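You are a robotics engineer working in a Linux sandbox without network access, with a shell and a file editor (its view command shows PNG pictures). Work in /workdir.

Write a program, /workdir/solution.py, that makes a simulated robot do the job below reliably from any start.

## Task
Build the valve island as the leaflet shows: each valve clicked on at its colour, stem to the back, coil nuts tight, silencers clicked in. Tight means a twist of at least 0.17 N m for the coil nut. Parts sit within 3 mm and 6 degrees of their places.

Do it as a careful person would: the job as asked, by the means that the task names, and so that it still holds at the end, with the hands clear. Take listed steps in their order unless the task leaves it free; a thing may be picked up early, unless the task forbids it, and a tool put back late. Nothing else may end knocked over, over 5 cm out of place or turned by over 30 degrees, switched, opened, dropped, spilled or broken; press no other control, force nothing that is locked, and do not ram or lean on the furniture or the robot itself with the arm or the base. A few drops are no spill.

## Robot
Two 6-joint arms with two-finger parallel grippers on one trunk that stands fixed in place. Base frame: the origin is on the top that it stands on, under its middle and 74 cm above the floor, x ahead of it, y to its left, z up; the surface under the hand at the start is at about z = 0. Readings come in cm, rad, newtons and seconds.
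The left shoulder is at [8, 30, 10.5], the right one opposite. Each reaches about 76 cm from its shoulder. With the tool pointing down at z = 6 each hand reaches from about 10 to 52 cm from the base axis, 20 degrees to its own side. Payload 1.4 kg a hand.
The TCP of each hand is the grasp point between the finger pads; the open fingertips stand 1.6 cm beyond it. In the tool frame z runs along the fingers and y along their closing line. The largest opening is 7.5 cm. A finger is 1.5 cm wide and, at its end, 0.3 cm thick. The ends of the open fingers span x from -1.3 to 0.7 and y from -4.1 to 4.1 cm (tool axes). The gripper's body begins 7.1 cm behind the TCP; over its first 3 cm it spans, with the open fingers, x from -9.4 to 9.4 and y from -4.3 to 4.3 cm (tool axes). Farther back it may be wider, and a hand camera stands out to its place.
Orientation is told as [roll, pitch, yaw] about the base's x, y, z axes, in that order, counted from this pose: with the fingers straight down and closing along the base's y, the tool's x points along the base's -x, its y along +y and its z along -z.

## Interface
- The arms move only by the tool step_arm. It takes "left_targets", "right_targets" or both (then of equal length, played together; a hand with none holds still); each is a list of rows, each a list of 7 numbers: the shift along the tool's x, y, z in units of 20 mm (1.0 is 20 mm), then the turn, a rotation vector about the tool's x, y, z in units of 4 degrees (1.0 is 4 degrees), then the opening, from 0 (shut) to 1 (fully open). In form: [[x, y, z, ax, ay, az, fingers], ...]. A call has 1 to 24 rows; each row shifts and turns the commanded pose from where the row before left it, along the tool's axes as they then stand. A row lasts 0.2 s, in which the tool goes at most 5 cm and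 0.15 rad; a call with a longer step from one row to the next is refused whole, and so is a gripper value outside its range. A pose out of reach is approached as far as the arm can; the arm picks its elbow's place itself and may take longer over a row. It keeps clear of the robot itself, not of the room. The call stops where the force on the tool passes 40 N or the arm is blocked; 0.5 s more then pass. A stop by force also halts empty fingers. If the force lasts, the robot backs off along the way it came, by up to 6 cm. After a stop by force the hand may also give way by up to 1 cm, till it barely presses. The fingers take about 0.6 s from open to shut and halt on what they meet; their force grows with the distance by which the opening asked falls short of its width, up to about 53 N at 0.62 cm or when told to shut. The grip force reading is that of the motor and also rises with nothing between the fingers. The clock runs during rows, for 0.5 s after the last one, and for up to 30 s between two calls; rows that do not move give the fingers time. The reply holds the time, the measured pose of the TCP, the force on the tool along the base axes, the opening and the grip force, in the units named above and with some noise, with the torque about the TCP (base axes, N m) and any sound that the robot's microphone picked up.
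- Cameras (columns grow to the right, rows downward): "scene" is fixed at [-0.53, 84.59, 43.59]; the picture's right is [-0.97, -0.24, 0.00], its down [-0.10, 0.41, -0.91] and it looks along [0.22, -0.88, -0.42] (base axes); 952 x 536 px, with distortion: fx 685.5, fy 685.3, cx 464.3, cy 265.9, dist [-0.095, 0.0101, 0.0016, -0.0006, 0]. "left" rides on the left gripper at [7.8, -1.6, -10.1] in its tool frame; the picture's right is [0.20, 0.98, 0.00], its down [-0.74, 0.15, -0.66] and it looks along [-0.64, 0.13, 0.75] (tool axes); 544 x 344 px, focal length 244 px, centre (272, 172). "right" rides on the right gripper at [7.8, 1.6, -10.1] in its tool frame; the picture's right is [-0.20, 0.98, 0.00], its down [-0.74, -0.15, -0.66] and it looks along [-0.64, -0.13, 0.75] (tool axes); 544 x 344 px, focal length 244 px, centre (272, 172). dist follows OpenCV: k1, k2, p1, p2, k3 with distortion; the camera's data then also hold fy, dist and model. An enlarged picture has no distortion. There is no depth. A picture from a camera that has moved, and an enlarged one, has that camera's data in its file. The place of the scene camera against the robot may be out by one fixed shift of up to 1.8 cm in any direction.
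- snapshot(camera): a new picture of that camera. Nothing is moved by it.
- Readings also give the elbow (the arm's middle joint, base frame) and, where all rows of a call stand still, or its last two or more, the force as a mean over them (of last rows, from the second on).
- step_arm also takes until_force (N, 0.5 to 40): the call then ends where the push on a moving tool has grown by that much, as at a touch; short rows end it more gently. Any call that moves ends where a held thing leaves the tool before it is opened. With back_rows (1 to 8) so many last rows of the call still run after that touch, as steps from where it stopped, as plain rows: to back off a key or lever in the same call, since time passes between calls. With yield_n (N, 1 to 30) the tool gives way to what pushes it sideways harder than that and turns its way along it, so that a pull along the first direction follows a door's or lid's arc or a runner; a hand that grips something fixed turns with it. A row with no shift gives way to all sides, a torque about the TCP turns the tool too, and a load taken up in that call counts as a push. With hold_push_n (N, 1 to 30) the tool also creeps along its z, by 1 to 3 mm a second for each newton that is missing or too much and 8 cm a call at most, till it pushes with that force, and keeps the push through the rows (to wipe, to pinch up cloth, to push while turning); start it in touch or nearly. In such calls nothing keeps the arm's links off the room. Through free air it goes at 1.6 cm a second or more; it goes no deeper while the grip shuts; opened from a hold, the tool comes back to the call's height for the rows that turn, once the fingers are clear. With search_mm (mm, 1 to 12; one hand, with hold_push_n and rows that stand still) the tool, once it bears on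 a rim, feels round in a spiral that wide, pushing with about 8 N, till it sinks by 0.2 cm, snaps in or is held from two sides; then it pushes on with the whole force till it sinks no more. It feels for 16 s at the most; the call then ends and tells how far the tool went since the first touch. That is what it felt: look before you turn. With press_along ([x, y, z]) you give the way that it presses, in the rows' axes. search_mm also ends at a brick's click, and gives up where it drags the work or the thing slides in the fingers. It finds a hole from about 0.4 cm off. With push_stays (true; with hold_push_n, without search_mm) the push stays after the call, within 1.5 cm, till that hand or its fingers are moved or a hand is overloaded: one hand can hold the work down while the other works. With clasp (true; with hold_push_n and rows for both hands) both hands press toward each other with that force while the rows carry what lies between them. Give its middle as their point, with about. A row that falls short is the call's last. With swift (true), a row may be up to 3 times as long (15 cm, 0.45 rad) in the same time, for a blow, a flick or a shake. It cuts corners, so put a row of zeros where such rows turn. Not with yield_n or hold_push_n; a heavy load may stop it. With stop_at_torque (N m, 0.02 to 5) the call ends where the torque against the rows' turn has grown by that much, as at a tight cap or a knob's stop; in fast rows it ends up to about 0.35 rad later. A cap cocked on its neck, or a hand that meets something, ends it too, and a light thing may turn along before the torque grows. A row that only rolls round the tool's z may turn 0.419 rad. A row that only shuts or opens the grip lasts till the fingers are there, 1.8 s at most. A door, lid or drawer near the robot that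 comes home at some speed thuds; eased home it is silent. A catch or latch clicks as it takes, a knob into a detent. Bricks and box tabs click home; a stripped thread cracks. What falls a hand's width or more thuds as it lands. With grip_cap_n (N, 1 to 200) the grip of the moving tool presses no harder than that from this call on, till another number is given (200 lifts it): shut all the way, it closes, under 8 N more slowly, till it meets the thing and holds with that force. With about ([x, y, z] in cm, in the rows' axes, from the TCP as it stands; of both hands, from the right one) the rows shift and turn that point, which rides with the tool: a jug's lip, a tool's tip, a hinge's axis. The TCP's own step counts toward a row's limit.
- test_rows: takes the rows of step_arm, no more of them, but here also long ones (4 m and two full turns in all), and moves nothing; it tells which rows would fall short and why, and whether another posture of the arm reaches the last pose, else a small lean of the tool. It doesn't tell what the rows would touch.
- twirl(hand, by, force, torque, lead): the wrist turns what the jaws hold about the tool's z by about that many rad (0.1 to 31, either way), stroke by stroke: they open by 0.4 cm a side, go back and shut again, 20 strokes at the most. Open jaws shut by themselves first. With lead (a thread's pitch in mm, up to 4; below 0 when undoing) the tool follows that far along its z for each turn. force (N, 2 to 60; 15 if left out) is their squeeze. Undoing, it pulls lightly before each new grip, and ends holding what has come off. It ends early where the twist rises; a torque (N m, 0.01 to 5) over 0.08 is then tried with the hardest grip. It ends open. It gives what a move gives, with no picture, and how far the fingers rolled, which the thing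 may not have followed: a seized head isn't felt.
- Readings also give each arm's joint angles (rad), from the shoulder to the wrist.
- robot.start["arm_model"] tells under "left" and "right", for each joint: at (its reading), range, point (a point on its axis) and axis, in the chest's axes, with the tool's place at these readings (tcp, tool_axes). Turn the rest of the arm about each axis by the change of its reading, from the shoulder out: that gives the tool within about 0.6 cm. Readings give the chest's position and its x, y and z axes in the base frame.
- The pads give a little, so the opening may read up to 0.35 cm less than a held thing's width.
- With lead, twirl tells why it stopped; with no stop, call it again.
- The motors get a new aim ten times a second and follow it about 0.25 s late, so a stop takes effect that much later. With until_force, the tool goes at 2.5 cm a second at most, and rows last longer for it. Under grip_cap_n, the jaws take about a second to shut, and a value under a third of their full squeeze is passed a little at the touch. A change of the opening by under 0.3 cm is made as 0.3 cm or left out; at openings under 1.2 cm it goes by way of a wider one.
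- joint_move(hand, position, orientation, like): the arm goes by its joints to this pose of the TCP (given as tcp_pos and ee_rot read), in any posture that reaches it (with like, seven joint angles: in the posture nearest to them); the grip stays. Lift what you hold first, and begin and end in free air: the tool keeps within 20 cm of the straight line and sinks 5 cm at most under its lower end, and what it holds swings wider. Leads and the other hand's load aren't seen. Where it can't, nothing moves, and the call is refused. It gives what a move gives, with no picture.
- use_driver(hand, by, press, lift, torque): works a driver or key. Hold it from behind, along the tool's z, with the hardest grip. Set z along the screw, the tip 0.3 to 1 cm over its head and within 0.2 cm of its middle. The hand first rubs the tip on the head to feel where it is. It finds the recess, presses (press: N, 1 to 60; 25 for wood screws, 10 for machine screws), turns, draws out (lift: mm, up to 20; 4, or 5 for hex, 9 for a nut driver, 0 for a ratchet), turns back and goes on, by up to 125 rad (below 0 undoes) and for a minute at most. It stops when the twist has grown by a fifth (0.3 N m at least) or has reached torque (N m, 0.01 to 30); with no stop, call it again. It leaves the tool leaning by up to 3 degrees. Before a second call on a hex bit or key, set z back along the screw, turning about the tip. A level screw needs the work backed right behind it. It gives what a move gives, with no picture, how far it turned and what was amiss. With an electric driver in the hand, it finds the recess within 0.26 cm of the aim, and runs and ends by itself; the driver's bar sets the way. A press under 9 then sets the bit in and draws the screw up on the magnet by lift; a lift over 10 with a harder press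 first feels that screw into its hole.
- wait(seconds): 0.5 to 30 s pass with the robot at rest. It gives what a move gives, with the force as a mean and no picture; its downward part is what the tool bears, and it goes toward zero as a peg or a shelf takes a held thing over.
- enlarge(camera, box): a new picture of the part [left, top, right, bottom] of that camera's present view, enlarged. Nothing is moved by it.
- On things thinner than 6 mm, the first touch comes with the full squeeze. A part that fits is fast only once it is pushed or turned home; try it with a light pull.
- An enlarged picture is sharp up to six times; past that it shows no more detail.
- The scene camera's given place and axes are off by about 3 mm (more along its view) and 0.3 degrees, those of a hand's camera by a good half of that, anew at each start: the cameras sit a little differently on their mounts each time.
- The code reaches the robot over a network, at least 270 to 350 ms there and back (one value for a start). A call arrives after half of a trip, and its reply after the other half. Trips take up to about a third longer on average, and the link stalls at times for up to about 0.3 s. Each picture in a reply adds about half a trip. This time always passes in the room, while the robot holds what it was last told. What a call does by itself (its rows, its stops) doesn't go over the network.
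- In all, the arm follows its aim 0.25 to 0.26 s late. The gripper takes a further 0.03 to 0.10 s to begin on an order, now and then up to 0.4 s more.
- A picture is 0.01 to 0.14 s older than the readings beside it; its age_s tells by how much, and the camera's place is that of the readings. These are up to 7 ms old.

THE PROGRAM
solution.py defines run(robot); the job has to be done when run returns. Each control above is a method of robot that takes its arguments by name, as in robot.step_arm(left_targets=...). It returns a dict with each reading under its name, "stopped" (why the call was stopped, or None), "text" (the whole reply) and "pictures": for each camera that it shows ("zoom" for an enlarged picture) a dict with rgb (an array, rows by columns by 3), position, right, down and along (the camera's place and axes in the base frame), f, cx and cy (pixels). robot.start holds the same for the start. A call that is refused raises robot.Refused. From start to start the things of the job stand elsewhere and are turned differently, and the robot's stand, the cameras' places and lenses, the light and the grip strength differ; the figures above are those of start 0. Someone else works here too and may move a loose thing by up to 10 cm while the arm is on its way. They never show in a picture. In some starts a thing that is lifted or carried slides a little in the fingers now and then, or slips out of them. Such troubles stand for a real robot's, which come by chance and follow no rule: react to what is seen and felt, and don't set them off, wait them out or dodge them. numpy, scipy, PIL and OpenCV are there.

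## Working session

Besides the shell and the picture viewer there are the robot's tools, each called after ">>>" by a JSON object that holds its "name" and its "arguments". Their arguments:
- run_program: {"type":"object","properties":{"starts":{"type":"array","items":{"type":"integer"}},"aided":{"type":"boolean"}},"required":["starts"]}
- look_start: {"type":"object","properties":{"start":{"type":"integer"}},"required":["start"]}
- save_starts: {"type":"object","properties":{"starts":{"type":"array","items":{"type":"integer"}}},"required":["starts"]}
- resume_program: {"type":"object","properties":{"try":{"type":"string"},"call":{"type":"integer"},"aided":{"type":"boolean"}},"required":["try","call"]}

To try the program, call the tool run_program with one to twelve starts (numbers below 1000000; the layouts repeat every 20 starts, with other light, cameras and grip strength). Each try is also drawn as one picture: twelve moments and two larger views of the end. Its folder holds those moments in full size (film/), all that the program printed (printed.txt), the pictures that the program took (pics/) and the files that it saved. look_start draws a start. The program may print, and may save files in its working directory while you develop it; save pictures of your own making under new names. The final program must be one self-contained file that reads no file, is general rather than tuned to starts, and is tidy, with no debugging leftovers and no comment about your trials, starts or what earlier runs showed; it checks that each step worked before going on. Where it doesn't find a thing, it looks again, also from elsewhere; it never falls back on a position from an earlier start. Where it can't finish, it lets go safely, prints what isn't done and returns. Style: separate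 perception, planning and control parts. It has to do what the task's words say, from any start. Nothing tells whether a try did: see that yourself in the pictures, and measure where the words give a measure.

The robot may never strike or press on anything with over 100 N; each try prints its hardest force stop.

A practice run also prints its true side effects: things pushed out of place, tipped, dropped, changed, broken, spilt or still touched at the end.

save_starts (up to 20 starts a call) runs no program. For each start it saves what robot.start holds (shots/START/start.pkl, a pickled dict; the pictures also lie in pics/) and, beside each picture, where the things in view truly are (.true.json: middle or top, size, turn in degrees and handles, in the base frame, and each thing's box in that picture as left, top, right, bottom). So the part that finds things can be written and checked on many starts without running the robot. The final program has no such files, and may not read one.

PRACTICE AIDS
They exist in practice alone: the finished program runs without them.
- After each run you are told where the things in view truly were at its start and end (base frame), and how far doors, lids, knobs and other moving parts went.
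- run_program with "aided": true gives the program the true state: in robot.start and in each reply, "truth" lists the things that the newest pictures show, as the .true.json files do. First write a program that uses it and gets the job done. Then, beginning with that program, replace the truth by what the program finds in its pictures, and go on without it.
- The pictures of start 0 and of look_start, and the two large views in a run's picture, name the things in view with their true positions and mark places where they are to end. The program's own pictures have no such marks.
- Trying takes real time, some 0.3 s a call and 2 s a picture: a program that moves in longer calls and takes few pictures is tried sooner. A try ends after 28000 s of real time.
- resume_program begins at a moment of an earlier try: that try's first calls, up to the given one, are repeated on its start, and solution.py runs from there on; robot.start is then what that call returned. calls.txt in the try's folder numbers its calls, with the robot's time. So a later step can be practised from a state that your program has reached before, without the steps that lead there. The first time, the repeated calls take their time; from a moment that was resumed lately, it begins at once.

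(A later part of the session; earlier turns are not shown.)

```bash
cd /workdir; cat src/g_planning.py
```

```text
# ======================================================================================
# Planning: room for the hand, routes, viewpoints, and grasps with the regrasps between them
# ======================================================================================

PARKED = np.array([-0.8, -0.4, 1.75, 1.35, 1.57, 0.8])
READY = np.array([0.0, -0.1, 1.7, 1.35, 1.57, 0.0])
ROUTE_CLEARANCE, JOINT_MARGIN = 1.5, 0.06
LEAST_GAP, REGRASP_COST = 0.7, 2.5
SHUT, STRADDLE = 0.4, 1.8
NUT_GRIP, STROKE_STEP = 0.45, 0.05


def carried(poses, points):
    """Points of a body at each of many poses."""
    return points @ poses[..., :3, :3].swapaxes(-1, -2) + poses[..., None, :3, 3]


@functools.lru_cache
def hand_balls(hand, opening):
    """Balls that cover a hand, in the tool's frame: x, y, z and radius."""
    def balls(points, radius):
        return np.c_[points, np.full(len(points), radius)]

    parts = [balls(PALM.solids[0].skin(1.6), 0.5), balls([(-4.4, 0, z) for z in (-11, -14, -17)], 3.6)]
    lens = np.array([8.7, -1.8 if hand == "left" else 1.8, -10.9])
    parts += [balls([lens], 2.0), balls(np.linspace((-1.4, 0, -12), lens, 8), 1.1)]
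    for sign, finger in FINGERS.items():
        tip, blade, root = finger.solids
        for points, radius in ((np.vstack([tip.corners, tip.skin(0.55)]), 0.0), (blade.skin(1.1), 0.25), (root.skin(1.5), 0.4)):
            parts.append(balls(points + Y * sign * opening / 2, radius))
    return np.vstack(parts)


class Room:
    """How much room a hand has among the things of the scene and the robot's own body."""

    def __init__(self, scene, hand, postures, without=None):
        self.scene, self.hand, self.calibration = scene, hand, scene.calibration
        self.chain = self.calibration.chains[hand]
        self.bodies = [(shape, inverse(pose)) for shape, pose in scene.bodies(without) + [(TRUNK, np.eye(4))]]
        other = HANDS[1 - HANDS.index(hand)]
        chain, q = self.calibration.chains[other], postures[other]
        line = np.vstack([chain.base, chain.joints(q), moved(chain.forward(q), [(-4, 0, -7), (0, 0, -2), (7, 0, -11)])])
        self.robot = np.vstack([np.linspace(a, b, 5) for a, b in zip(line, line[1:])] + [self.chain.base + Z * 4])

    def at_points(self, points, radii=0.0):
        """Distances of points, or of balls, from everything but the table; they count up to 3 cm."""
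        room = np.full(len(points), 3.0) + radii
        if self.scene.manifold_shape is not None:
            room = np.minimum(room, self.scene.clutter.distance(points) - 0.2)
        for shape, into in self.bodies:
            local = moved(into, points)
            close = np.maximum(shape.low - local, local - shape.high).max(1) < room
            if close.any():
                room[close] = np.minimum(room[close], shape.distance(local[close]))
        return room - radii

    def around(self, q, opening, load=None):
        """For each posture, the hand's distance from things and its height above the table."""
        balls = hand_balls(self.hand, round(opening, 1))
        if load is not None:
            balls = np.vstack([balls, np.c_[load, np.full(len(load), 0.1)]])
        points = carried(self.calibration.tool(self.hand, q), balls[:, :3])
        things = self.at_points(points.reshape(-1, 3), np.tile(balls[:, 3], len(q))).reshape(len(q), -1).min(1)
        joints = self.chain.joints(q)
        motor = joints[:, 3] + self.chain.wrist_axes(q)[:, :, 0] * 5
        wrist = np.stack([joints[:, 2], joints[:, 3], motor], axis=1)
        things = np.minimum(things, self.scene.clutter.distance(wrist.reshape(-1, 3)).reshape(-1, 3).min(1) - 4)
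        upper_arm = np.linspace(joints[:, 0], joints[:, 1], 6, axis=1)
        robot = np.concatenate([upper_arm, np.broadcast_to(self.robot, (len(q), *self.robot.shape))], axis=1)
        outer = np.concatenate([points[:, ::6], wrist], axis=1)
        gaps = np.linalg.norm(outer[:, :, None] - robot[:, None], axis=3).min(2) - 6.5
        gaps[:, -3:] -= 2.5
        return np.minimum(things, gaps.min(1)), (points[..., 2] - balls[:, 3]).min(1)

    def clearance(self, q, opening, load=None):
        return np.minimum(*self.around(np.atleast_2d(q), opening, load))

    def joint_margin(self, tools, rise):
        """How far the joints stay from their limits at tool poses, and on rising from them."""
        return np.minimum(*(self.chain.margin(self.calibration.posture(self.hand, frame(Z * up) @ tools)) for up in (0, rise)))

    def _raised(self, q, up, back):
        T = self.chain.forward(q)
        q = self.chain.backward(shifted(T, up * Z - back * unit((T[:3, 3] - self.chain.base) * (1, 1, 0))))
        return np.clip(q, self.chain.limits[:, 0] + 0.04, self.chain.limits[:, 1] - 0.04)

    def _spare(self, path, opening, load):
        """The least room that is to spare on a path; near its ends less is asked for."""
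        q = np.vstack([np.linspace(a, b, 2 + int(np.abs(b - a).max() / 0.04)) for a, b in zip(path, path[1:])])
        room = self.clearance(q, opening, load)
        along = np.r_[0, np.cumsum(np.linalg.norm(np.diff(self.chain.forward(q)[:, :3, 3], axis=0), axis=1))]
        asked = np.minimum(room[0] + 0.2 * along, room[-1] + 0.2 * (along[-1] - along)) - 0.25
        return (room - np.minimum(asked, ROUTE_CLEARANCE)).min()

    def route(self, start, end, opening, load=None):
        """Postures that lead clear of everything from one posture to another, or None."""
        lifts = [(0, 0), (3, 0), (6, 0), (9, 0), (13, 0), (3, 5), (8, 5), (13, 8), (18, 12)]
        firsts, lasts = ([self._raised(q, *lift) for lift in lifts] for q in (start, end))
        paths = [np.array([start, a, b, end]) for a in firsts for b in lasts]
        paths.sort(key=lambda path: np.linalg.norm(np.diff(path[:, :4], axis=0), axis=1).sum())
        paths += [np.array([start, a, READY, b, end]) for a in firsts[2::2] for b in lasts[2::2]]
        best = (-0.8, None)
        for path in paths:
            spare = self._spare(path, opening, load)
            if spare >= 0:
                return path[1:]
            best = max(best, (spare, path[1:]), key=lambda pair: pair[0])
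        return best[1]

    def viewpoint(self, q_now, points, distance, random, normals=None, opening=0.4):
        """A posture from which the camera sees points well, from the side of their normals. Returns its worth too."""
        count, mount = 3000, self.calibration.mount(self.hand)
        yaw, pitch, roll = random.uniform((-math.pi, -0.6, -0.4), (math.pi, 0.6, 0.4), (count, 3)).T
        tools = np.tile(np.eye(4), (count, 1, 1))
        tools[:, :3, :3] = about(2, yaw) @ about(1, pitch) @ about(0, roll) @ TOOL_DOWN
        sights = np.c_[random.uniform((-0.4, -0.5), (0.4, -0.25), (count, 2)), np.ones(count)]
        sights *= distance * random.uniform(0.85, 1.3, (count, 1)) / np.linalg.norm(sights, axis=1, keepdims=True)
        tools[:, :3, 3] = points.mean(0) - (tools[:, :3, :3] @ moved(mount, sights)[..., None])[..., 0]
        q = self.calibration.posture(self.hand, tools)
        reached = (self.chain.margin(q) > JOINT_MARGIN) & (tools[:, 2, 3] > 5)
        q, tools = q[reached], tools[reached]
        offsets = points - (tools @ mount)[:, None, :3, 3]
        local, ranges = offsets @ (tools @ mount)[:, :3, :3], np.linalg.norm(offsets, axis=2)
        rays = offsets / ranges[..., None]
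        worth = (np.abs(local[..., :2]) < local[..., 2:] * (1.05, 0.66)).all(2) * distance / ranges
        if normals is None:
            worth = worth * ramp(-rays[..., 2], 0.3, 0.8) * (1 - 0.3 * ramp(-rays[..., 2], 0.9, 0.97))
        else:
            worth = worth * ramp(-(rays * normals).sum(2), 0.2, 0.5)
        effort = 0.04 * np.abs(q - q_now).sum(1)
        best = (0.0, None)
        for i in np.argsort(effort - worth.mean(1))[:80]:
            if worth[i].mean() - effort[i] > best[0] and self.clearance(q[i], opening)[0] > 2:
                bodies = hand_bodies(tools[i], opening) + self.scene.bodies()
                seen = cast(bodies, (tools[i] @ mount)[:3, 3], rays[i])[0] > ranges[i] - 0.3
                best = max(best, ((worth[i] * seen).mean() - effort[i], q[i]), key=lambda pair: pair[0])
        return best


@functools.lru_cache
def grasps_of(kind):
    """All grasps of a kind of part: the tool's pose in the part's frame, the width gripped, and a cost."""
    poses, widths, costs = [], [], []
    for point, axis, width, depths, aside in kind.pinches:
        balls = hand_balls("left", round(width + LEAST_GAP, 1))
        endwise = axis[2] != 0
        closings = (axis,) if kind.round and not endwise else (axis, -axis)
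        steps = range(1 if kind.round and endwise else 48)
        for closing, step, depth, side in itertools.product(closings, steps, depths, sorted({-aside, 0, aside})):
            z = rotation(axis * step * 7.5 * DEG) @ (X if endwise else -Z)
            x = np.cross(closing, z)
            T = frame(point + (depth - FINGER_TIP) * z + side * x, np.c_[x, closing, z])
            if (kind.shape.distance(moved(T, balls[:, :3])) - balls[:, 3]).min() > 0.2:
                poses.append(T)
                widths.append(width)
                costs.append(0.5 * (1 - depth / max(depths)) + 0.3 * (width > 4) + 0.6 * (side != 0))
    return np.array(poses), np.array(widths), np.array(costs)


class Place:
    """Somewhere that a part may be, and how far the hand must be able to rise there; a seat has its y on the manifold."""

    def __init__(self, pose, rise, y=None):
        self.pose, self.rise, self.y, self.final = pose, rise, y, y is not None


def rise_over(kind, pose):
    """How far the hand must rise for its fingertips to clear a part."""
    return np.ptp(moved(pose, kind.shape.corners)[:, 2]) + 1.5


class Move:
    """One carry: which hand takes which part with what tool pose and width, and where the part goes."""

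    def __init__(self, part, hand, tool, width, place, put, cost):
        self.part, self.hand, self.tool, self.width = part, hand, tool, width
        self.place, self.put, self.cost = place, put, cost


class Carrying:
    """Plans how one part gets to one of its goals, if need be by way of free spots on the table.

    A node is one hand in one grasp with the part at one place. Nodes are costed roughly in bulk, and checked
    for room only when the cheapest chain of carries uses them.
    """

    def __init__(self, scene, part, goals, random, spots=(), width=None):
        self.scene, self.part = scene, part
        self.grasps, self.widths, self.grasp_costs = grasps_of(part.kind)
        if part.grip is not None:
            self.grasps = np.concatenate([self.grasps, inverse(part.grip)[None]])
            self.widths, self.grasp_costs = np.r_[self.widths, width], np.r_[self.grasp_costs, 1.0]
        self.rooms = {hand: Room(scene, hand, dict.fromkeys(HANDS, PARKED), part) for hand in HANDS}
        self.places, self.nodes = [], []
        self._add([Place(part.pose, rise_over(part.kind, part.pose))])
        self._add(goals)
        for rest, period in part.kind.rests[part.kind is SILENCER:part.kind.usual] if len(spots) else ():
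            yaws = np.arange(0, FULL, 20 * DEG) if period else [0.0]
            rise = rise_over(part.kind, rest)
            self._add([Place(frame(spot, about(2, yaw)) @ rest, rise) for spot in spots for yaw in yaws])
        self.place, self.hand, self.grasp, self.tool, self.cost = (np.concatenate(a) for a in zip(*self.nodes))
        self.key = self.hand * len(self.grasps) + self.grasp
        self.cost += random.uniform(0, 0.7 * min(part.mishaps, 3), 2 * len(self.grasps))[self.key]
        self.final = np.array([place.final for place in self.places])[self.place]
        self.checked = np.zeros(len(self.cost), bool)

    def _add(self, places):
        """Adds the nodes of places that differ only by a shift and a yaw."""
        first, final, kind = len(self.places), places[0].final, self.part.kind
        self.places += places
        local = (kind.alike[:, None] @ self.grasps).reshape(-1, 4, 4)
        grasp = np.tile(np.arange(len(self.grasps)), len(kind.alike))
        tools = places[0].pose @ local
        balls = hand_balls("left", 3.0)
        lowest = (tools[:, 2, :3] @ balls[:, :3].T + tools[:, 2, 3:] - balls[:, 3]).min(1)
        tilt = np.arccos(np.clip(-tools[:, 2, 2], -1, 1))
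        keep = (lowest > 0.04) & (np.abs(tools[:, 2, 1]) < 0.2) & (tilt < (kind.seat.tilt if final else 1.05))
        cost = (self.grasp_costs[grasp] + (1.5 if final else 0.6) * tilt + 2 * np.abs(tools[:, 2, 1]))[keep]
        tools = np.array([place.pose for place in places])[:, None] @ local[keep]
        if final:
            cost = cost + 0.3 * (1 + tools[..., 0, 0]) + 2 * np.maximum(0, -tools[..., 2, 0] - 0.35)
        for number, hand in enumerate(HANDS):
            margin = self.rooms[hand].joint_margin(tools, places[0].rise)
            place, index = np.nonzero(margin > JOINT_MARGIN)
            self.nodes.append((first + place, np.full(len(place), number), grasp[keep][index], tools[place, index],
                               (cost + 3 * np.maximum(0, 0.25 - margin))[place, index]))

    def _check(self, node):
        hand, place = HANDS[self.hand[node]], self.places[self.place[node]]
        room, q = self.rooms[hand], self.scene.calibration.posture(hand, self.tool[node])
        things, table = (a[0] for a in room.around(q[None], self.widths[self.grasp[node]] + LEAST_GAP))
        if self.place[node] and not place.final:
            things = min(things, room.at_points(moved(place.pose, self.part.kind.shape.skin)).min() - 1)
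        self.checked[node] = True
        self.cost[node] += np.inf if things < 0.1 else 2.5 * max(0, 0.7 - things) + 4 * max(0, 0.25 - table)

    def _cheapest(self, held):
        """The nodes of the cheapest chain: take, put, take, put and so on; a held part is not taken first."""
        start, between_ = self.place == 0, (self.place > 0) & ~self.final
        putting = np.where(self.final, self.cost, np.inf)
        for _ in range(4):
            onward = np.full(2 * len(self.grasps), np.inf)
            np.minimum.at(onward, self.key, putting)
            taking = self.cost + onward[self.key]
            leaving = np.full(len(self.places), np.inf)
            np.minimum.at(leaving, self.place, taking)
            putting = np.where(between_, self.cost + REGRASP_COST + leaving[self.place], putting)
        choice, chain = np.where(start, taking, np.inf) if held is None else np.where(held, putting, np.inf), []
        if not np.isfinite(choice.min(initial=np.inf)):
            return np.inf, []
        total = choice.min()
        while not (chain and self.final[chain[-1]]):
            chain.append(node := int(choice.argmin()))
            if (len(chain) + (held is not None)) % 2:
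                choice = np.where(self.key == self.key[node], putting, np.inf)
            else:
                choice = np.where(self.place == self.place[node], taking, np.inf)
        return total, chain

    def _solve(self, held=None):
        for _ in range(600):
            total, chain = self._cheapest(held)
            if self.checked[chain].all():
                return total, chain
            for node in chain:
                if not self.checked[node]:
                    self._check(node)
        return np.inf, []

    def first_move(self):
        for node in np.flatnonzero(self.place == 0):
            self._check(node)
        total, chain = self._solve()
        return self._move(*chain[:2], total) if chain else None

    def move_of_held(self, hand):
        """Where the part goes next from the grip that a hand has on it."""
        total, chain = self._solve(self.key == (HANDS.index(hand) + 1) * len(self.grasps) - 1)
        return self._move(chain[0], chain[0], total) if chain else None

    def _move(self, take, put, total):
        return Move(self.part, HANDS[self.hand[take]], self.tool[take], self.widths[self.grasp[take]],
                    self.places[self.place[put]], self.tool[put], total)


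def free_spots(scene, part, random, count=14):
    """Spots of bare table, well spread, where a part can be set down and taken again."""
    x, y = np.meshgrid(np.arange(11.0, 44, 1.5), scene.manifold[1, 3] + np.arange(-27.0, 27, 1.5))
    spots = np.c_[x.ravel(), y.ravel(), np.zeros(x.size)]
    room = Room(scene, HANDS[0], dict.fromkeys(HANDS, PARKED), part)
    ring = np.vstack([about(2, np.arange(8) * math.pi / 4) @ X * radius for radius in (1.5, 4)]) + Z * 0.5
    spots = spots[room.at_points((spots[:, None] + ring).reshape(-1, 3)).reshape(len(spots), -1).min(1) > 1.5]
    chosen = list(spots[random.permutation(len(spots))[:1]])
    while 0 < len(chosen) < min(count, len(spots)):
        chosen.append(spots[np.linalg.norm(spots[:, None] - chosen, axis=2).min(1).argmax()])
    return chosen


def plan_move(scene, parts, goals, random):
    """The first carry of the cheapest way to bring one of the parts to one of the goals, or None."""
    def cheapest(moves):
        return min(filter(None, moves), key=lambda move: move.cost, default=None)

    direct = cheapest(Carrying(scene, part, goals, random).first_move() for part in parts)
    if direct and direct.cost < REGRASP_COST + 2:
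        return direct
    return cheapest(Carrying(scene, part, goals, random, free_spots(scene, part, random)).first_move() for part in parts)


def plan_held(scene, part, hand, width, goals, random):
    """The carry for a part that is in a hand already, or None."""
    return Carrying(scene, part, goals, random, free_spots(scene, part, random), width).move_of_held(hand)


def adapted(scene, move):
    """A move with its end made to suit the grip that the hand truly has, or None if it then lacks room."""
    put = nearest_tool(move.part.kind, move.place.pose, move.part.grip, move.put)
    room = Room(scene, move.hand, dict.fromkeys(HANDS, PARKED))
    things, table = room.around(scene.calibration.posture(move.hand, put)[None], move.width + LEAST_GAP)
    if room.joint_margin(put, move.place.rise) < JOINT_MARGIN / 3 or things[0] < -0.1 or table[0] < -0.35:
        return None
    return Move(move.part, move.hand, move.tool, move.width, move.place, put, move.cost)


def seat_pose(scene, kind, y, above=0.0):
    return scene.manifold @ kind.seated(y, above)


def seat_of(scene, kind, y):
    """Where a part is let go at a station or port; the place's rise takes it just clear of what it goes over."""
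    return Place(seat_pose(scene, kind, y, kind.seat.drop), kind.seat.entry - kind.seat.drop + 1.0, y)


def nearest_tool(kind, pose, grip, near):
    """The tool pose that has a held part at a pose: of those that are alike, the nearest to another."""
    if kind.round:
        R = (inverse(pose) @ near @ grip)[:3, :3]
        return pose @ turned(Z * math.atan2(R[1, 0] - R[0, 1], R[0, 0] + R[1, 1])) @ inverse(grip)
    return min(pose @ kind.alike @ inverse(grip), key=lambda tool: separation(tool, near)[1])


def upright_tools(pose, tip, yaws):
    """Tool poses that point down along a pose's z, with the fingertips at a height above its origin."""
    return np.array([pose @ frame(Z * (tip + FINGER_TIP), about(2, yaw) @ TOOL_DOWN) for yaw in yaws])


def turnable(scene, hand, tools):
    """Which tool poses a hand can take, leaning by no more than a grip on a nut allows."""
    calibration, chain = scene.calibration, scene.calibration.chains[hand]
    q = calibration.leaning_posture(hand, tools)
    upright = (calibration.tool(hand, q)[:, :3, 2] * tools[:, :3, 2]).sum(1) > math.cos(3.5 * DEG)
    return upright & (chain.margin(q) > 0.02) & (np.abs(q[:, 5]) < chain.limits[5, 1] - 0.12)


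def plan_stroke(scene, hand, y):
    """The yaws, clockwise, of the longest stroke that a hand can give the nut at a station."""
    yaws = np.arange(FULL, -FULL, -STROKE_STEP)
    runs, count = ndimage.label(turnable(scene, hand, upright_tools(seat_pose(scene, NUT, y), NUT_GRIP, yaws)))
    return max((yaws[runs == n + 1] for n in range(count)), key=len, default=yaws[:0])


def plan_first_stroke(scene, hand, y, tool):
    """Tool poses that turn a held nut clockwise about its stem, by up to half a turn."""
    seat = seat_pose(scene, NUT, y)
    tools = seat @ np.array([turned(-Z * angle) for angle in np.arange(0, HALF, STROKE_STEP)]) @ inverse(seat) @ tool
    return tools[:max(1, np.cumprod(turnable(scene, hand, tools)).sum())]


def plan_nut_entry(scene, move):
    """The tool's pose for putting a held nut on: with room for a first stroke, and a view from the front or back."""
    seat, room = move.place.pose, Room(scene, move.hand, dict.fromkeys(HANDS, PARKED))
    tools = seat @ NUT.alike @ inverse(seat) @ move.put
    strokes = np.array([len(plan_first_stroke(scene, move.hand, move.place.y, tool)) for tool in tools]) * STROKE_STEP
    worth = np.minimum(strokes, 1.6) + np.abs(tools[:, 0, 0]) - 0.2 * tools[:, 0, 0]
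    return tools[np.argmax(worth + 40 * np.minimum(room.joint_margin(tools, move.place.rise), JOINT_MARGIN))]


def plan_press(scene, part, y):
    """The hand, tool pose and opening with which the fingertips best press on the top of a part at its seat."""
    kind, choices = part.kind, []
    opening = SHUT if kind.round else STRADDLE
    yaws = np.arange(0, FULL, 30 * DEG if kind.round else HALF)
    tools = upright_tools(seat_pose(scene, kind, y), kind.shape.solids[0].corners[:, 2].max(), yaws)
    for hand in HANDS:
        room = Room(scene, hand, dict.fromkeys(HANDS, PARKED), part)
        worth = np.minimum(room.joint_margin(tools, 5), 0.3 * room.clearance(scene.calibration.posture(hand, tools), opening))
        choices += [(min(w, 0.25) - 0.03 * T[0, 0], hand, T) for w, T in zip(worth, tools) if w > 0.02]
    return max(choices, key=lambda choice: choice[0], default=(0, None, None))[1:] + (opening,)


def search_places(scene, near):
    """Places to look at for a part that is missing: round where it was last, then all over the table."""
    around = [] if near is None else [near * (1, 1, 0) + 9 * way for way in (0 * X, Y, -Y, X, -X)]
    return around + [moved(scene.manifold, (x, y, 0)) for y in (0, 20, -20, 33, -33) for x in (15, -7)]


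def manifold_views(scene, hand):
    """Postures high over the manifold, much like those in which the hand will work on it."""
    chain, side = scene.calibration.chains[hand], 1 if hand == "left" else -1
    tools = [scene.manifold @ frame((x, side * y, 15), about(2, side * yaw) @ TOOL_DOWN)
             for x, y, yaw in ((-2, 9, 0.5), (-2, 0, 0), (-3, -6, -0.5))]
    return [q for q in chain.backward(np.array(tools)) if chain.margin(q) > 0.02]
```

```bash
cd /workdir; cat src/h_control.py src/i_skills.py
```

```text
# ======================================================================================
# Control: moving an arm whose joints are soft and have friction
# ======================================================================================

FULL_OPENING = 7.5


class Trouble(Exception):
    """A step did not go as planned."""


class Friction:
    """How far each joint's aim leads it at rest: a bias, plus a band in the direction that it last moved."""

    BANDS = np.array([0.005, 0.016, 0.017, 0.018, 0.011, 0.013])

    def __init__(self):
        self.state = np.c_[np.zeros(6), self.BANDS]
        self.covariance = np.array([np.diag([0.3 * b, 0.3 * b]) ** 2 for b in self.BANDS])

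    def lead(self, sides):
        return self.state[:, 0] + sides * self.state[:, 1]

    def side(self, lead):
        return np.clip((lead - self.state[:, 0]) / self.state[:, 1], -1, 1)

    def learn(self, lead, sides, sliding, travel):
        for j, band in enumerate(self.BANDS):
            change = min(travel, 0.5) + 0.01
            P = self.covariance[j] + change * np.diag([0.4 * band, 0.2 * band]) ** 2
            row = np.array([1, sides[j]])
            miss = lead[j] - row @ self.state[j]
            if abs(sides[j]) == 1 and (sliding[j] or miss * sides[j] > 0):
                gain = P @ row / (row @ P @ row + 0.0007 ** 2)
                self.state[j] += gain * miss
                P = P - np.outer(gain, row @ P)
            self.state[j, 1] = np.clip(self.state[j, 1], 0.4 * band, 2 * band)
            self.covariance[j] = P


class Arm:
    """One arm. Postures are readings of the joints; poses are true poses, as far as they are known."""

    def __init__(self, robot, hand, calibration):
        self.robot, self.hand, self.calibration = robot, hand, calibration
        self.chain, self.friction = calibration.chains[hand], Friction()
        self.opening, self.clicked, self.in_step = FULL_OPENING, False, True
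        self.aim, self.trim = read_pose(robot.start, hand), np.eye(4)
        self._read(robot.start)

    def _read(self, reply):
        self.reply = reply
        self.q = self.chain.backward(read_pose(reply, self.hand))
        self.width, self.twist = reply[self.hand + "_width"], reply[self.hand + "_torque"][2]
        self.clicked = self.clicked or "snap" in reply["text"] or "click" in reply["text"]

    @property
    def pose(self):
        return self.trim @ self.calibration.tool(self.hand, self.q)

    def posture(self, T):
        return self.calibration.leaning_posture(self.hand, inverse(self.trim) @ T)

    def trim_by(self, shot):
        """Takes the tool's pose from a shot, for as long as the hand stays near."""
        self.trim = shot.tool @ inverse(self.calibration.tool(self.hand, shot.q))

    def _play(self, aims, **options):
        """Plays commanded poses, one row each."""
        for first in range(0, len(aims), 24):
            part, rows = aims[first:first + 24], []
            for before, after in zip([self.aim, *part], part):
                step = to_step(inverse(before) @ after)
                rows.append([*(step[:3] / 2).tolist(), *(step[3:] / (4 * DEG)).tolist(), self.opening / FULL_OPENING])
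            reply = self.robot.step_arm(**{self.hand + "_targets": rows}, **options)
            self._read(reply)
            self.aim = part[-1]
            if reply["stopped"] or "out of reach" in reply["text"]:
                self.aim, self.in_step = self.chain.forward(self.q), False
                raise Trouble("the %s arm was stopped: %s" % (self.hand, reply["stopped"] or "out of reach"))

    def get_in_step(self):
        """Makes the commanded pose known again, after a stop has changed it. The hand must be in free air."""
        if not self.in_step:
            position, orientation = self.reply[self.hand + "_tcp_pos"], self.reply[self.hand + "_ee_rot"]
            aim = read_pose(self.reply, self.hand)
            try:
                self._read(self.robot.joint_move(hand=self.hand, position=position, orientation=orientation))
            except self.robot.Refused:
                return
            self.aim, self.in_step = aim, True

    def _aims(self, postures):
        """Commanded poses for joint aims, with no step longer than a row may be."""
        aims = [self.aim]
        for T in self.chain.forward(np.clip(postures, self.chain.limits[:, 0] + 0.003, self.chain.limits[:, 1] - 0.003)):
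            distance, angle = separation(aims[-1], T)
            count = int(max(distance / 4.6, angle / 0.14)) + 1
            aims += [between(aims[-1], T, k / count) for k in range(1, count + 1)]
        return aims[1:]

    def follow(self, path, speed, rest=0, free=True):
        """Goes through postures at a speed in cm a row, with the aims leading by the joints' friction.

        Rest is a number of still rows at the end; free tells that the hand touches nothing.
        """
        start, lead = self.q, self.chain.backward(self.aim) - self.q
        path = eased(self.chain, np.vstack([start, path]), speed)
        sides, anchor, aims = 0.7 * self.friction.side(lead), start, []
        for q in path:
            moving = np.abs(q - anchor) > 0.0006
            sides, anchor = np.where(moving, np.sign(q - anchor), sides), np.where(moving, q, anchor)
            aims.append(q + self.friction.lead(sides))
        aims = self._aims(np.array(aims))
        self._play(aims + aims[-1:] * rest)
        if free and self.in_step:
            travel = np.abs(np.diff(np.vstack([start, path]), axis=0)).sum(0)
            sliding = ((self.q - start) * sides > 0.001) | (travel > 0.1)
            self.friction.learn(self.chain.backward(self.aim) - self.q, sides, sliding, travel.max())

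    def line(self, T, speed=1.5, **options):
        """Goes straight to a pose."""
        start = self.pose
        self.follow(self.posture([between(start, T, s) for s in np.linspace(0, 1, 7)[1:]]), speed, **options)

    def settle(self, T, within, tries=6):
        """Works the tool to a pose that is near, in pulses that just overcome the joints' friction."""
        for _ in range(tries):
            start, error, way = self.q, self.posture(T) - self.q, T[:3, 3] - self.pose[:3, 3]
            if np.linalg.norm(way * (1, 1, 0.3)) < within and np.abs(error[3:]).max() < 0.012:
                return
            slope = self.chain.slope(start, np.zeros(3))
            error[3:] *= np.abs(error[3:]) > 0.008
            error[:3] = np.linalg.solve(slope[:3].T, way - error[3:] @ slope[3:])
            error[:3] *= np.abs(error[:3]) * np.linalg.norm(slope[:3], axis=1) > 0.02
            sides = np.sign(error)
            pulse = start + 0.7 * error + self.friction.lead(sides)
            self._play(self._aims(np.array([pulse] * 3 + [start + error + self.friction.lead(0)])))
            self.friction.learn(pulse - self.q, sides, (self.q - start) * sides > 0.001, 0.03)

    def press(self, T, force, point, rows=4):
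        """Aims at a pose, and beyond it so far that a point of the tool presses with a force."""
        q = self.posture(T)
        push = self.chain.wind_up(q, force, point)
        aim = q + push + self.friction.lead(np.clip(push / 0.005, -1, 1))
        aims = self._aims(np.linspace(self.chain.backward(self.aim), aim, rows + 1)[1:])
        self._play(aims + aims[-1:])

    def relax(self):
        """Lets the joints' aims rest where the joints are."""
        aims = np.linspace(self.chain.backward(self.aim), self.q + self.friction.lead(0), 4)[1:]
        self._play(self._aims(aims))

    def fingers(self, opening, force=None):
        self.opening = float(np.clip(opening, 0, FULL_OPENING))
        options = {} if force is None else {"grip_cap_n": force}
        self._play([self.aim] * 2, **options)


def eased(chain, path, speed):
    """Postures along a path, one a row, that start and end gently."""
    share = np.linspace(0, len(path) - 1, 8 * len(path))
    fine = np.array([np.interp(share, np.arange(len(path)), column) for column in path.T]).T
    steps = np.maximum(np.linalg.norm(np.diff(chain.forward(fine)[:, :3, 3], axis=0), axis=1),
                       25 * np.linalg.norm(np.diff(fine, axis=0), axis=1))
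    along = np.r_[0, np.cumsum(steps + 1e-9)]
    count = int(along[-1] / speed) + min(4, 1 + int(2 * along[-1] / speed))
    pace = np.minimum(np.minimum(np.arange(count) + 1.5, count - np.arange(count)), 4)
    marks = np.cumsum(pace) / pace.sum() * along[-1]
    return np.array([np.interp(marks, along, column) for column in fine.T]).T


# ======================================================================================
# Control: looking, travelling, taking and setting down
# ======================================================================================

SURVEY = np.array([[0.5, -0.3, 1.9, 1.4, 2.3, -1.8], [0.5, 0, 1.7, 1.3, 1.1, 1.8], [0.2, 0, 1.7, 1.3, 0.9, 1.6],
                   [0, -0.3, 1.9, 1.4, 1.2, 1.3], [-0.5, 0, 1.5, 1.3, 1.3, 1.3], [-0.6, -0.1, 1.7, 1.4, 1.1, 1.8]])
RISEN = np.array([0, 0, 1.55, 1.35, 1.57, 0])
TRAVEL_SPEED, EMPTY = 3.5, 0.7
FIRM_GRIP, SOFT_GRIP = 200, 14


class Worker:
    """The two arms with their cameras. One arm works at a time; the other is parked."""

    def __init__(self, robot):
        self.robot, self.calibration = robot, Calibration(robot.start)
        self.scene, self.random = Scene(self.calibration), np.random.default_rng(0)
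        self.arms = {hand: Arm(robot, hand, self.calibration) for hand in HANDS}
        self.lenses = {hand: lens_of(robot.start["pictures"][hand]) for hand in HANDS}
        self.arm, self.balance, self.held = self.arms[HANDS[0]], {}, None

    def room(self, without=None):
        return Room(self.scene, self.arm.hand, {hand: arm.q for hand, arm in self.arms.items()}, without)

    def shoot(self, points=None):
        """Takes a picture; if points are given, one that is enlarged round them."""
        hand = self.arm.hand
        if points is None:
            picture = self.robot.snapshot(camera=hand)["pictures"][hand]
        else:
            box = zoom_box(self.lenses[hand], moved(inverse(self.calibration.camera(hand, self.arm.q)), points))
            picture = self.robot.enlarge(camera=hand, box=box)["pictures"]["zoom"]
        shot = Shot(picture, hand, self.arm.width, self.calibration, self.balance.get(hand))
        if points is None:
            self.balance[hand] = shot.view.balance
        keep(shot, picture)  #dev
        return shot

    def use(self, hand):
        if hand != self.arm.hand:
            self.park()
            self.arm = self.arms[hand]

    def park(self):
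        if np.abs(self.arm.q - PARKED).max() > 0.1:
            self.travel(PARKED)

    def travel(self, q, opening=None):
        """Takes the arm to a posture by a free route."""
        arm = self.arm
        load = None if self.held is None else moved(self.held.grip, self.held.kind.shape.skin)
        arm.get_in_step()
        arm.trim = np.eye(4)
        path = self.room().route(arm.q, q, max(arm.width, opening or 0), load)
        if path is None:
            raise Trouble("no free route")
        if opening is not None:
            arm.opening = opening
        arm.follow(path, TRAVEL_SPEED, rest=1)

    def hover(self, hand, tool, rise, opening=None):
        """Takes a hand to a height above a tool pose."""
        self.use(hand)
        self.travel(self.calibration.leaning_posture(hand, shifted(tool, rise * Z)), opening)

    def rise(self, height):
        self.arm.line(shifted(self.arm.pose, height * Z), 1.0, rest=1, free=False)

    def look_at(self, points, distance, normals=None):
        """Takes a picture of points from the best viewpoint of either hand. Returns None if there is none."""
        views = []
        for hand, arm in self.arms.items():
            room = Room(self.scene, hand, dict.fromkeys(HANDS, PARKED))
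            views.append((*room.viewpoint(arm.q, points, distance, self.random, normals), hand))
        _, q, hand = max(views, key=lambda view: view[0])
        if q is None:
            return None
        self.use(hand)
        self.travel(q, SHUT)
        shot = self.shoot()
        self.scene.sight_manifold(shot)
        return shot

    def _tour(self, postures, via):
        """Takes a picture in each posture; the arm comes and goes by way of another, and ends parked."""
        self.arm.opening = SHUT
        self.arm.get_in_step()
        self.arm.follow(via[None], TRAVEL_SPEED)
        for q in postures:
            self.arm.follow(q[None], TRAVEL_SPEED, rest=1)
            yield self.shoot()
        self.arm.follow(np.array([via, PARKED]), TRAVEL_SPEED)

    def survey(self, jitter=0.0):
        """Looks over the table with both hands, calibrates them on the manifold and finds the parts."""
        scene, shots = self.scene, {}
        for hand, self.arm in self.arms.items():
            shots[hand] = list(self._tour(SURVEY + jitter * self.random.uniform(-1, 1, SURVEY.shape), RISEN))
        found = [hand for hand in HANDS if scene.find_manifold(shots[hand])]
        if not found:
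            raise Trouble("the manifold was not found")
        for shot in sum((shots[hand] for hand in found), []):
            if shot.sighted is None:
                scene.sight_manifold(shot)
        for hand in sorted(HANDS, key=found.count):
            self.arm = self.arms[hand]
            for shot in self._tour(manifold_views(scene, hand), READY):
                shots[hand].append(shot)
                if hand in found:
                    scene.sight_manifold(shot)
                elif scene.find_manifold([shot]):
                    found.append(hand)
        shots = sum((shots[hand] for hand in found), [])
        log("survey", found, [s.sighted is not None for s in shots])  #dev
        scene.search(shots, [GASKET])
        scene.find_rack(shots)
        scene.search(shots)
        scene.carve(shots)

    def find(self, kind):
        """Looks for a part that is missing, from ever new places."""
        scene, missing, shots = self.scene, self.scene.missing(kind), []
        near, fallen = scene.last_seen.pop(kind, (None, False))
        for place in search_places(scene, near):
            shot = self.look_at(place + CROSS * (7, 7, 0), 25)
            if shot is not None:
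                shots = [shot] + shots[:2]
                scene.search(shots, [kind], near, fallen)
                log("find", kind.name, place, missing, scene.missing(kind))  #dev
                if scene.missing(kind) < missing:
                    scene.carve(shots)
                    return
        scene.last_seen[kind] = (near, True)
        raise Trouble("a %s was not found" % kind.name)

    def look_round(self, parts):
        """Looks again at parts and at the room round them, from two places each."""
        for part in parts:
            shots = [self.look_at(part.middle + CROSS * (4, 4, 0), 20, np.array([unit(Z + way)])) for way in (
                self.random.uniform(-1, 1, 3) * (1, 1, 0) * np.array([[1], [-1]]))]
            self.scene.search(list(filter(None, shots)))
            self.scene.carve(filter(None, shots))
            self.locate(part)

    def read_label(self, coil):
        """Looks at the sides of a coil until it is plain which of them has the label."""
        for _ in range(6):
            if coil.label_known:
                return
            sides = coil.pose @ spins(4)[coil.label >= min(-1.5, coil.label.max() - 1.2)]
            shot = self.look_at((sides @ (-1.41, 0, COIL_HEIGHT / 2, 1))[:, :3], 15, -sides[:, :3, 0])
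            if shot is not None:
                self.locate(coil)
            log("label", coil.label, math.degrees(math.atan2(coil.pose[1, 0], coil.pose[0, 0])) - 90, truth_of(coil))  #dev
        if not coil.label_known:
            raise Trouble("the label of a coil was not found")

    def locate(self, part):
        """Finds the pose of a part that lies under the hand."""
        shape = part.kind.shape
        shot = self.shoot(moved(part.pose, shape.middle + (shape.reach + 1.5) * CROSS))
        others = self.scene.surroundings(shot, part)
        fit = fit_part(shot, shape, part.pose, resting_doubt(part.pose, 0.4, 6 * DEG), others)
        show(shot, fit, part.kind.name)  #dev
        if fit.quality < GOOD_PART:
            log("locate failed %.2f %.2f" % (fit.quality, fit.share), part.middle, truth_of(part))  #dev
            self.scene.forget(part, part.middle, part.mishaps > 0)
            raise Trouble("the %s is not where it was" % part.kind.name)
        part.pose, part.quality = fit.pose, fit.quality
        if part.kind is COIL:
            part.weigh_label(shot, others)

    def _opening(self, part, tool, width):
        """The widest opening for which there is room round a grasp."""
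        room, q = self.room(part), self.calibration.posture(self.arm.hand, tool)[None]
        openings = np.minimum(width + np.array([2.0, 1.5, 1.1, LEAST_GAP]), FULL_OPENING)
        return next((opening for opening in openings if room.around(q, opening)[0][0] > 0.35), openings[-1])

    def take(self, move):
        """Goes over a part, makes sure of where it is, grips it and lifts it."""
        self.use(move.hand)
        arm, part = self.arm, move.part
        rise, grasp = rise_over(part.kind, part.pose), inverse(part.pose) @ move.tool
        self.hover(move.hand, move.tool, rise, self._opening(part, move.tool, move.width))
        self.locate(part)
        tool = part.pose @ grasp
        log("take", part.kind.name, move.hand, "shift", (tool - move.tool)[:3, 3], "tilt %d" % math.degrees(math.acos(-tool[2, 2])), "open %.1f" % arm.opening, "q %.2f" % part.quality, truth_of(part), "->", move.place.y)  #dev
        if separation(tool, move.tool)[0] > 0.8 or separation(tool, move.tool)[1] > 12 * DEG:
            raise Trouble("the %s has moved" % part.kind.name)
        arm.line(shifted(tool, rise * Z))
        arm.line(tool, 1.0, rest=1)
        arm.settle(tool, 0.15, tries=3)
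        miss = (arm.pose - tool)[:3, 3]
        arm.fingers(0, SOFT_GRIP if part.kind is GASKET else FIRM_GRIP)
        log("  at grasp", miss, "width", arm.width, move.width, arm.reply[arm.hand + "_grasp_force"])  #dev
        if abs(arm.width - move.width + 0.1) > 0.4:
            part.mishaps += 1
            raise Trouble("the %s was not gripped well" % part.kind.name)
        part.grip, self.held = inverse(grasp), part
        self.rise(rise)
        self.see_grip()

    def see_grip(self, shot=None):
        """Measures how the held part sits in the fingers."""
        part = self.held
        if self.arm.width < EMPTY:
            raise Trouble("the %s has slipped out" % part.kind.name)
        shot = shot or self.shoot(moved(self.arm.pose @ part.grip, part.kind.shape.middle + 1.3 * part.kind.shape.reach * CROSS))
        part.grip = self.scene.fit_held(shot, part)

    def release(self, pose, rise):
        """Lets go of the held part, which then lies at a pose, and rises."""
        arm, part = self.arm, self.held
        opening = min(self._opening(part, arm.pose, arm.width), arm.width + 1.5)
        part.pose, part.grip, self.held = pose, None, None
        arm.relax()
        arm.fingers(opening)
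        self.rise(rise)

    def set_down(self, move):
        self.hover(move.hand, move.put, move.place.rise)
        self.see_grip()
        tool = nearest_tool(self.held.kind, move.place.pose, self.held.grip, move.put)
        self.arm.line(shifted(tool, -0.15 * Z), 0.8, rest=1, free=False)
        self.release(move.place.pose, move.place.rise)

    def recover(self):
        """After trouble: notes a part that has slipped out, frees empty fingers and gets into free air."""
        arm, part = self.arm, self.held
        if part is not None:
            arm.fingers(0)
            if arm.width < EMPTY:
                self.held = None
                self.scene.forget(part, moved(arm.pose @ part.grip, part.kind.body), True)
        elif arm.opening < SHUT:
            arm.fingers(arm.width + 1.2)
        if self.room().clearance(arm.q, arm.width)[0] < ROUTE_CLEARANCE:
            self.rise(4)
        arm.get_in_step()
```

```bash
cd /workdir; cat src/j_fitting.py src/k_job.py
```

```text
# ======================================================================================
# Control: mounting parts on the manifold, and tightening the nuts
# ======================================================================================

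NUDGES = 0.15 * np.array([0 * X, 0 * X, X, -X, Y, -Y])
SEAT_SHIFT, SEAT_TURN = 0.22, 4 * DEG
RUNNING_GRIP, TURNING_SPEED, WIDE_OF_NUT = 25, 3.4, 5.2
FREE_TURNS, MOST_TURNS = 5.3, 10


class TwistGauge:
    """Tells from the wrist's torque, less what it reads while the nut runs free, whether the nut seats and is tight."""

    SEATING, TIGHT = 0.13, 0.32

    def __init__(self):
        self.idle, self.firm, self.patience = [0.1], [0.0, 0.0], 0

    def note(self, reading):
        twist = reading - np.median(self.idle)
        if self.seating:
            self.firm.append(twist)
        elif twist < self.SEATING:
            self.idle.append(reading)
        self.patience = 8 if twist > self.SEATING else max(0, self.patience - 1)

    @property
    def seating(self):
        return self.patience > 0

    @property
    def tight(self):
        return np.mean(sorted(self.firm)[-2:]) > self.TIGHT


class Fitter(Worker):
    """A worker that also mounts parts."""

    def see_island(self, seat, more=()):
        """Measures the hand against the manifold, from a picture round a seat."""
        shot = self.shoot(np.vstack([moved(seat, CROSS * (4, 7, 3)), *more]))
        if not self.scene.sight_manifold(shot):
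            shot = self.shoot()
            if not self.scene.sight_manifold(shot):
                raise Trouble("the manifold was not seen")
        self.arm.trim_by(shot)
        return shot

    def _see_held_at(self, y):
        part = self.held
        self.see_grip(self.see_island(seat_pose(self.scene, part.kind, y), moved(self.arm.pose @ part.grip, part.kind.shape.corners)))

    def _goal(self, y, above, nudge=0):
        """The tool's pose that has the held part over its seat."""
        kind = self.held.kind
        return shifted(nearest_tool(kind, seat_pose(self.scene, kind, y, above), self.held.grip, self.arm.pose), nudge)

    def _height(self, y):
        """How far the held part is above its seat."""
        return (self.arm.pose @ self.held.grip - seat_pose(self.scene, self.held.kind, y))[2, 3]

    def _click(self, tool, point, most):
        """Presses ever harder at a point of the tool. Tells whether a click was heard."""
        for force in np.arange(10, most + 1, 3):
            self.arm.press(tool, -force * Z, point)
            log("   push", force, (self.arm.pose - tool)[:3, 3], self.arm.reply[self.arm.hand + "_ft_force"], self.arm.clicked)  #dev
            if self.arm.clicked or (self.arm.pose - tool)[2, 3] < -0.3:
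                break
        return self.arm.clicked

    def _lower(self, y, nudge):
        """Lines the held part up with its pins, stem or hole, and lowers it with a light push."""
        arm, entry = self.arm, self.held.kind.seat.entry
        self._see_held_at(y)
        arm.line(self._goal(y, entry + 0.35, nudge), 0.8, rest=1)
        arm.settle(self._goal(y, entry + 0.35, nudge), 0.06, tries=3)
        self._see_held_at(y)
        log("  over", err(self, arm, seat_pose(self.scene, self.held.kind, y)), truth_of(self.held, arm.pose @ self.held.grip))  #dev
        arm.settle(self._goal(y, entry + 0.35, nudge), 0.06, tries=4)
        arm.line(self._goal(y, entry - 0.5, nudge), 0.3, free=False)
        arm.press(self._goal(y, entry - 0.5), -4 * Z, self.held.grip[:3, 3])
        log("  entered", err(self, arm, seat_pose(self.scene, self.held.kind, y)), arm.reply[arm.hand + "_ft_force"])  #dev

    def _drive(self, y):
        """Takes a lowered part as far home as its grip can. Tells whether it is on its guides."""
        arm, part, kind = self.arm, self.held, self.held.kind
        if self._height(y) > kind.seat.entry - 0.1:
            return False
        if kind is NUT:
            return self._start_thread(y)
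        if kind.seat.push:
            if self._click(self._goal(y, 0), part.grip[:3, 3], 22):
                return True
            self._see_held_at(y)
        if self._height(y) > kind.seat.entry - 0.25:
            return False
        if kind is COIL:
            arm.line(self._goal(y, 0), 0.5, free=False)
            arm.press(self._goal(y, 0), -3 * Z, part.grip[:3, 3])
        return True

    def mount(self, move):
        """Puts the held part on its seat, and checks that it is home; a nut is only started on its thread."""
        arm, part, y, kind = self.arm, self.held, move.place.y, self.held.kind
        self.hover(arm.hand, plan_nut_entry(self.scene, move) if kind is NUT else move.put, move.place.rise)
        arm.clicked = False
        for nudge in NUDGES:
            self._lower(y, nudge)
            if self._drive(y):
                break
            arm.relax()
            self.rise(1)
        else:
            raise Trouble("the %s does not go on" % kind.name)
        self.release(seat_pose(self.scene, kind, y), rise_over(kind, np.eye(4)) + 0.5)
        if kind is NUT:
            part.seat = y
        else:
            self.secure(part, y, arm.clicked or not kind.seat.push)

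    def secure(self, part, y, home=True):
        """Looks whether a part sits on its seat, presses it down if it stands proud, and notes how it is left."""
        part.seat = None
        for _ in range(3):
            off = self.inspect(part, y)
            if off is None:
                self.scene.forget(part, part.middle, True)
                raise Trouble("the %s is not on its seat" % part.kind.name)
            if np.abs(off[:2]).max() > 0.4 or abs(off[5]) > SEAT_TURN:
                break
            if home and off[2] < SEAT_SHIFT and np.abs(off[3:]).max() < SEAT_TURN:
                part.seat, part.pose = y, seat_pose(self.scene, part.kind, y)
                return
            self.press_down(part, y)
            home = True
        part.mishaps += 1
        raise Trouble("the %s does not sit well" % part.kind.name)

    def inspect(self, part, y):
        """A part's small step from its seat, seen from where the hand is or else from elsewhere; None if it is not there."""
        seat = seat_pose(self.scene, part.kind, y)
        for attempt in range(3):
            if attempt:
                self.look_at(moved(seat, part.kind.shape.solids[0].corners), 17)
            shot = self.shoot(moved(seat, CROSS * (4, 7, 4)))
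            off = self.scene.off_seat(shot, part, y) if self.scene.sight_manifold(shot) else None
            if off is not None:
                return off
        return None

    def press_down(self, part, y):
        """Presses on the top of a part with the fingertips."""
        hand, tool, opening = plan_press(self.scene, part, y)
        if hand is None:
            raise Trouble("the %s cannot be pressed" % part.kind.name)
        proud, clear = part.pose[2, 3] - part.kind.seat.z, rise_over(part.kind, np.eye(4))
        grasp = inverse(seat_pose(self.scene, part.kind, y)) @ tool
        self.hover(hand, tool, clear, opening)
        self.see_island(seat_pose(self.scene, part.kind, y))
        arm, tool = self.arm, seat_pose(self.scene, part.kind, y) @ grasp
        arm.line(shifted(tool, (proud + 0.5) * Z), 1.0, rest=1)
        arm.settle(shifted(tool, (proud + 0.5) * Z), 0.1, tries=3)
        arm.line(tool, 0.3, free=False)
        if part.kind.seat.push:
            arm.clicked = False
            self._click(tool, FINGER_TIP * Z, part.kind.seat.push)
        else:
            arm.press(tool, -5 * Z, FINGER_TIP * Z)
        arm.relax()
        self.rise(clear)

    def _start_thread(self, y):
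        """Gives the held nut a first stroke, leaning on it lightly. Tells whether it then sits on its stem."""
        arm, nut = self.arm, self.held
        tools = plan_first_stroke(self.scene, arm.hand, y, self._goal(y, self._height(y)))
        arm.relax()
        arm.fingers(0, RUNNING_GRIP)
        arm.follow(arm.posture(frame(-0.25 * Z) @ tools), TURNING_SPEED, free=False)
        self._see_held_at(y)
        off = (inverse(seat_pose(self.scene, NUT, y)) @ arm.pose @ nut.grip)[:3, 3]
        log("  started", len(tools), off, truth_of(nut, arm.pose @ nut.grip))  #dev
        if np.linalg.norm(off[:2]) < 0.3 and off[2] < NUT.seat.entry - 0.1:
            nut.turned = len(tools) * STROKE_STEP
            return True
        arm.follow(arm.posture(tools[::-1]), TURNING_SPEED, free=False)
        return False

    def _turn(self, y, yaws, lift, **options):
        """Turns the hand about the stem at a station."""
        tools = upright_tools(seat_pose(self.scene, NUT, y), NUT_GRIP + lift, yaws)
        self.arm.follow(self.arm.posture(tools), TURNING_SPEED, **options)

    def _stroke(self, nut, yaws, gauge):
        """Grips the nut and turns it clockwise: lightly while it runs, and in small firm steps once it seats.

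        Returns the yaws that were passed.
        """
        arm, done = self.arm, 1
        arm.settle(upright_tools(seat_pose(self.scene, NUT, nut.seat), NUT_GRIP, yaws[:1])[0], 0.2, tries=4)
        arm.fingers(0, FIRM_GRIP if gauge.seating else RUNNING_GRIP)
        if abs(arm.width - 2.25) > 0.35:
            raise Trouble("the nut was not gripped well")
        while done < len(yaws) and not gauge.tight:
            seating = gauge.seating
            step = yaws[done:][:1 if seating else 12 if nut.turned > FREE_TURNS * FULL else 46]
            self._turn(nut.seat, step, -0.1, free=False)
            done, nut.turned = done + len(step), nut.turned + len(step) * STROKE_STEP
            gauge.note(arm.twist)
            log("   twist %.2f" % arm.twist, gauge.seating, "%.2f" % (nut.turned / FULL), "lead %.3f" % (arm.chain.backward(arm.aim) - arm.q)[5], arm.width)  #dev
            if gauge.seating != seating:
                arm.fingers(0, FIRM_GRIP if gauge.seating else RUNNING_GRIP)
        if gauge.seating:
            arm.relax()
        arm.fingers(WIDE_OF_NUT)
        return yaws[:done]

    def _nut_height(self, nut):
        off = self.inspect(nut, nut.seat)
        if off is None or np.abs(off[:2]).max() > 0.5:
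            self.scene.forget(nut, nut.middle, True)
            raise Trouble("a coil nut is not on its stem")
        nut.pose = seat_pose(self.scene, NUT, nut.seat, max(0, off[2]))
        return off[2]

    def tighten(self, nut):
        """Runs a nut down stroke by stroke until its twist is well over what is asked, and checks that it is down."""
        y, gauge = nut.seat, TwistGauge()
        self._nut_height(nut)
        strokes = {hand: plan_stroke(self.scene, hand, y) for hand in HANDS}
        hand = max(HANDS, key=lambda hand: len(strokes[hand]) + 20 * (hand == self.arm.hand))
        if len(strokes[hand]) < 8:
            raise Trouble("no hand can turn a coil nut")
        yaws, limit = strokes[hand], nut.turned + MOST_TURNS * FULL
        self.hover(hand, upright_tools(seat_pose(self.scene, NUT, y), NUT_GRIP, yaws[:1])[0], 2.5, WIDE_OF_NUT)
        self.see_island(seat_pose(self.scene, NUT, y))
        self._turn(y, yaws[:1], 0, rest=1)
        while True:
            passed = self._stroke(nut, yaws, gauge)
            if gauge.tight or nut.turned > limit:
                break
            self._turn(y, passed[::-1], 0.1, rest=1)
        self.rise(2.5)
        log("tighten", hand, len(yaws), gauge.tight, gauge.firm, nut.turned / FULL)  #dev
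        if self._nut_height(nut) > SEAT_SHIFT or not gauge.tight:
            raise Trouble("a coil nut is not tight")
        nut.tight = True


# ======================================================================================
# The job
# ======================================================================================

PATIENCE = 8


class Job:
    """Takes the leaflet's steps in their order, and tries each again after trouble."""

    def __init__(self, robot):
        self.robot, self.fitter = robot, Fitter(robot)
        self.scene = self.fitter.scene

    def steps(self):
        """Each kind of part with the seats that it goes on."""
        valves = [(VALVES[colour], (y,)) for colour, y in zip(self.scene.colours, STATIONS)]
        return [(GASKET, STATIONS), *valves, (COIL, STATIONS), (NUT, STATIONS), (SILENCER, PORTS)]

    def open_seats(self, kind, seats):
        return [y for y in seats if not any(p.kind is kind and p.seat == y and p.tight for p in self.scene.parts)]

    def persist(self, action, *arguments):
        """Does something, and after trouble recovers and does it again."""
        for attempt in range(PATIENCE):
            try:
                if attempt:
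                    self.fitter.recover()
                return action(*arguments)
            except (Trouble, self.robot.Refused) as trouble:
                log("TROUBLE", trouble)  #dev
                reason = str(trouble)
        raise Trouble(reason)

    def survey(self):
        self.fitter.survey(0.0 if self.scene.colours is None and not self.fitter.balance else 0.15)

    def next_move(self, kind, goals):
        """Has a hand take a part, unless one is held, and tells where that part goes."""
        fitter, scene = self.fitter, self.scene
        move = None
        if fitter.held is None:
            if not scene.loose(kind) or kind in scene.last_seen:
                fitter.find(kind)
            for coil in scene.loose(kind) if kind is COIL else ():
                fitter.read_label(coil)
            move = plan_move(scene, scene.loose(kind), goals, fitter.random)
            if move is None:
                fitter.look_round(scene.loose(kind))
                raise Trouble("no %s can be gripped" % kind.name)
            fitter.take(move)
            move = adapted(scene, move)
        move = move or plan_held(scene, fitter.held, fitter.arm.hand, fitter.arm.width, goals, fitter.random)
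        if move is None:
            raise Trouble("there is no way to put the %s down" % kind.name)
        return move

    def install(self, kind, seats):
        """Gets one more part of a kind onto one of the seats, by way of the table if it must be gripped anew."""
        fitter, parts = self.fitter, self.scene.parts
        for _ in range(6):
            started = [p for p in parts if p.kind is kind and p.mounted and not p.tight]
            if started:
                return fitter.tighten(started[0])
            move = self.next_move(kind, [seat_of(self.scene, kind, y) for y in seats])
            if not move.place.final:
                fitter.set_down(move)
                continue
            fitter.mount(move)
            if move.part.tight:
                return None
        raise Trouble("the %s cannot be brought to its seat" % kind.name)

    def build(self):
        self.persist(self.survey)
        save_state(self.fitter, "survey")  #dev
        for kind, seats in self.steps():
            while left := self.open_seats(kind, seats):
                self.persist(self.install, kind, left)
                save_state(self.fitter, "p%d" % sum(p.mounted for p in self.scene.parts))  #dev
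        self.persist(self.fitter.park)


def run(robot):
    job = Job(robot)
    job.build()
```

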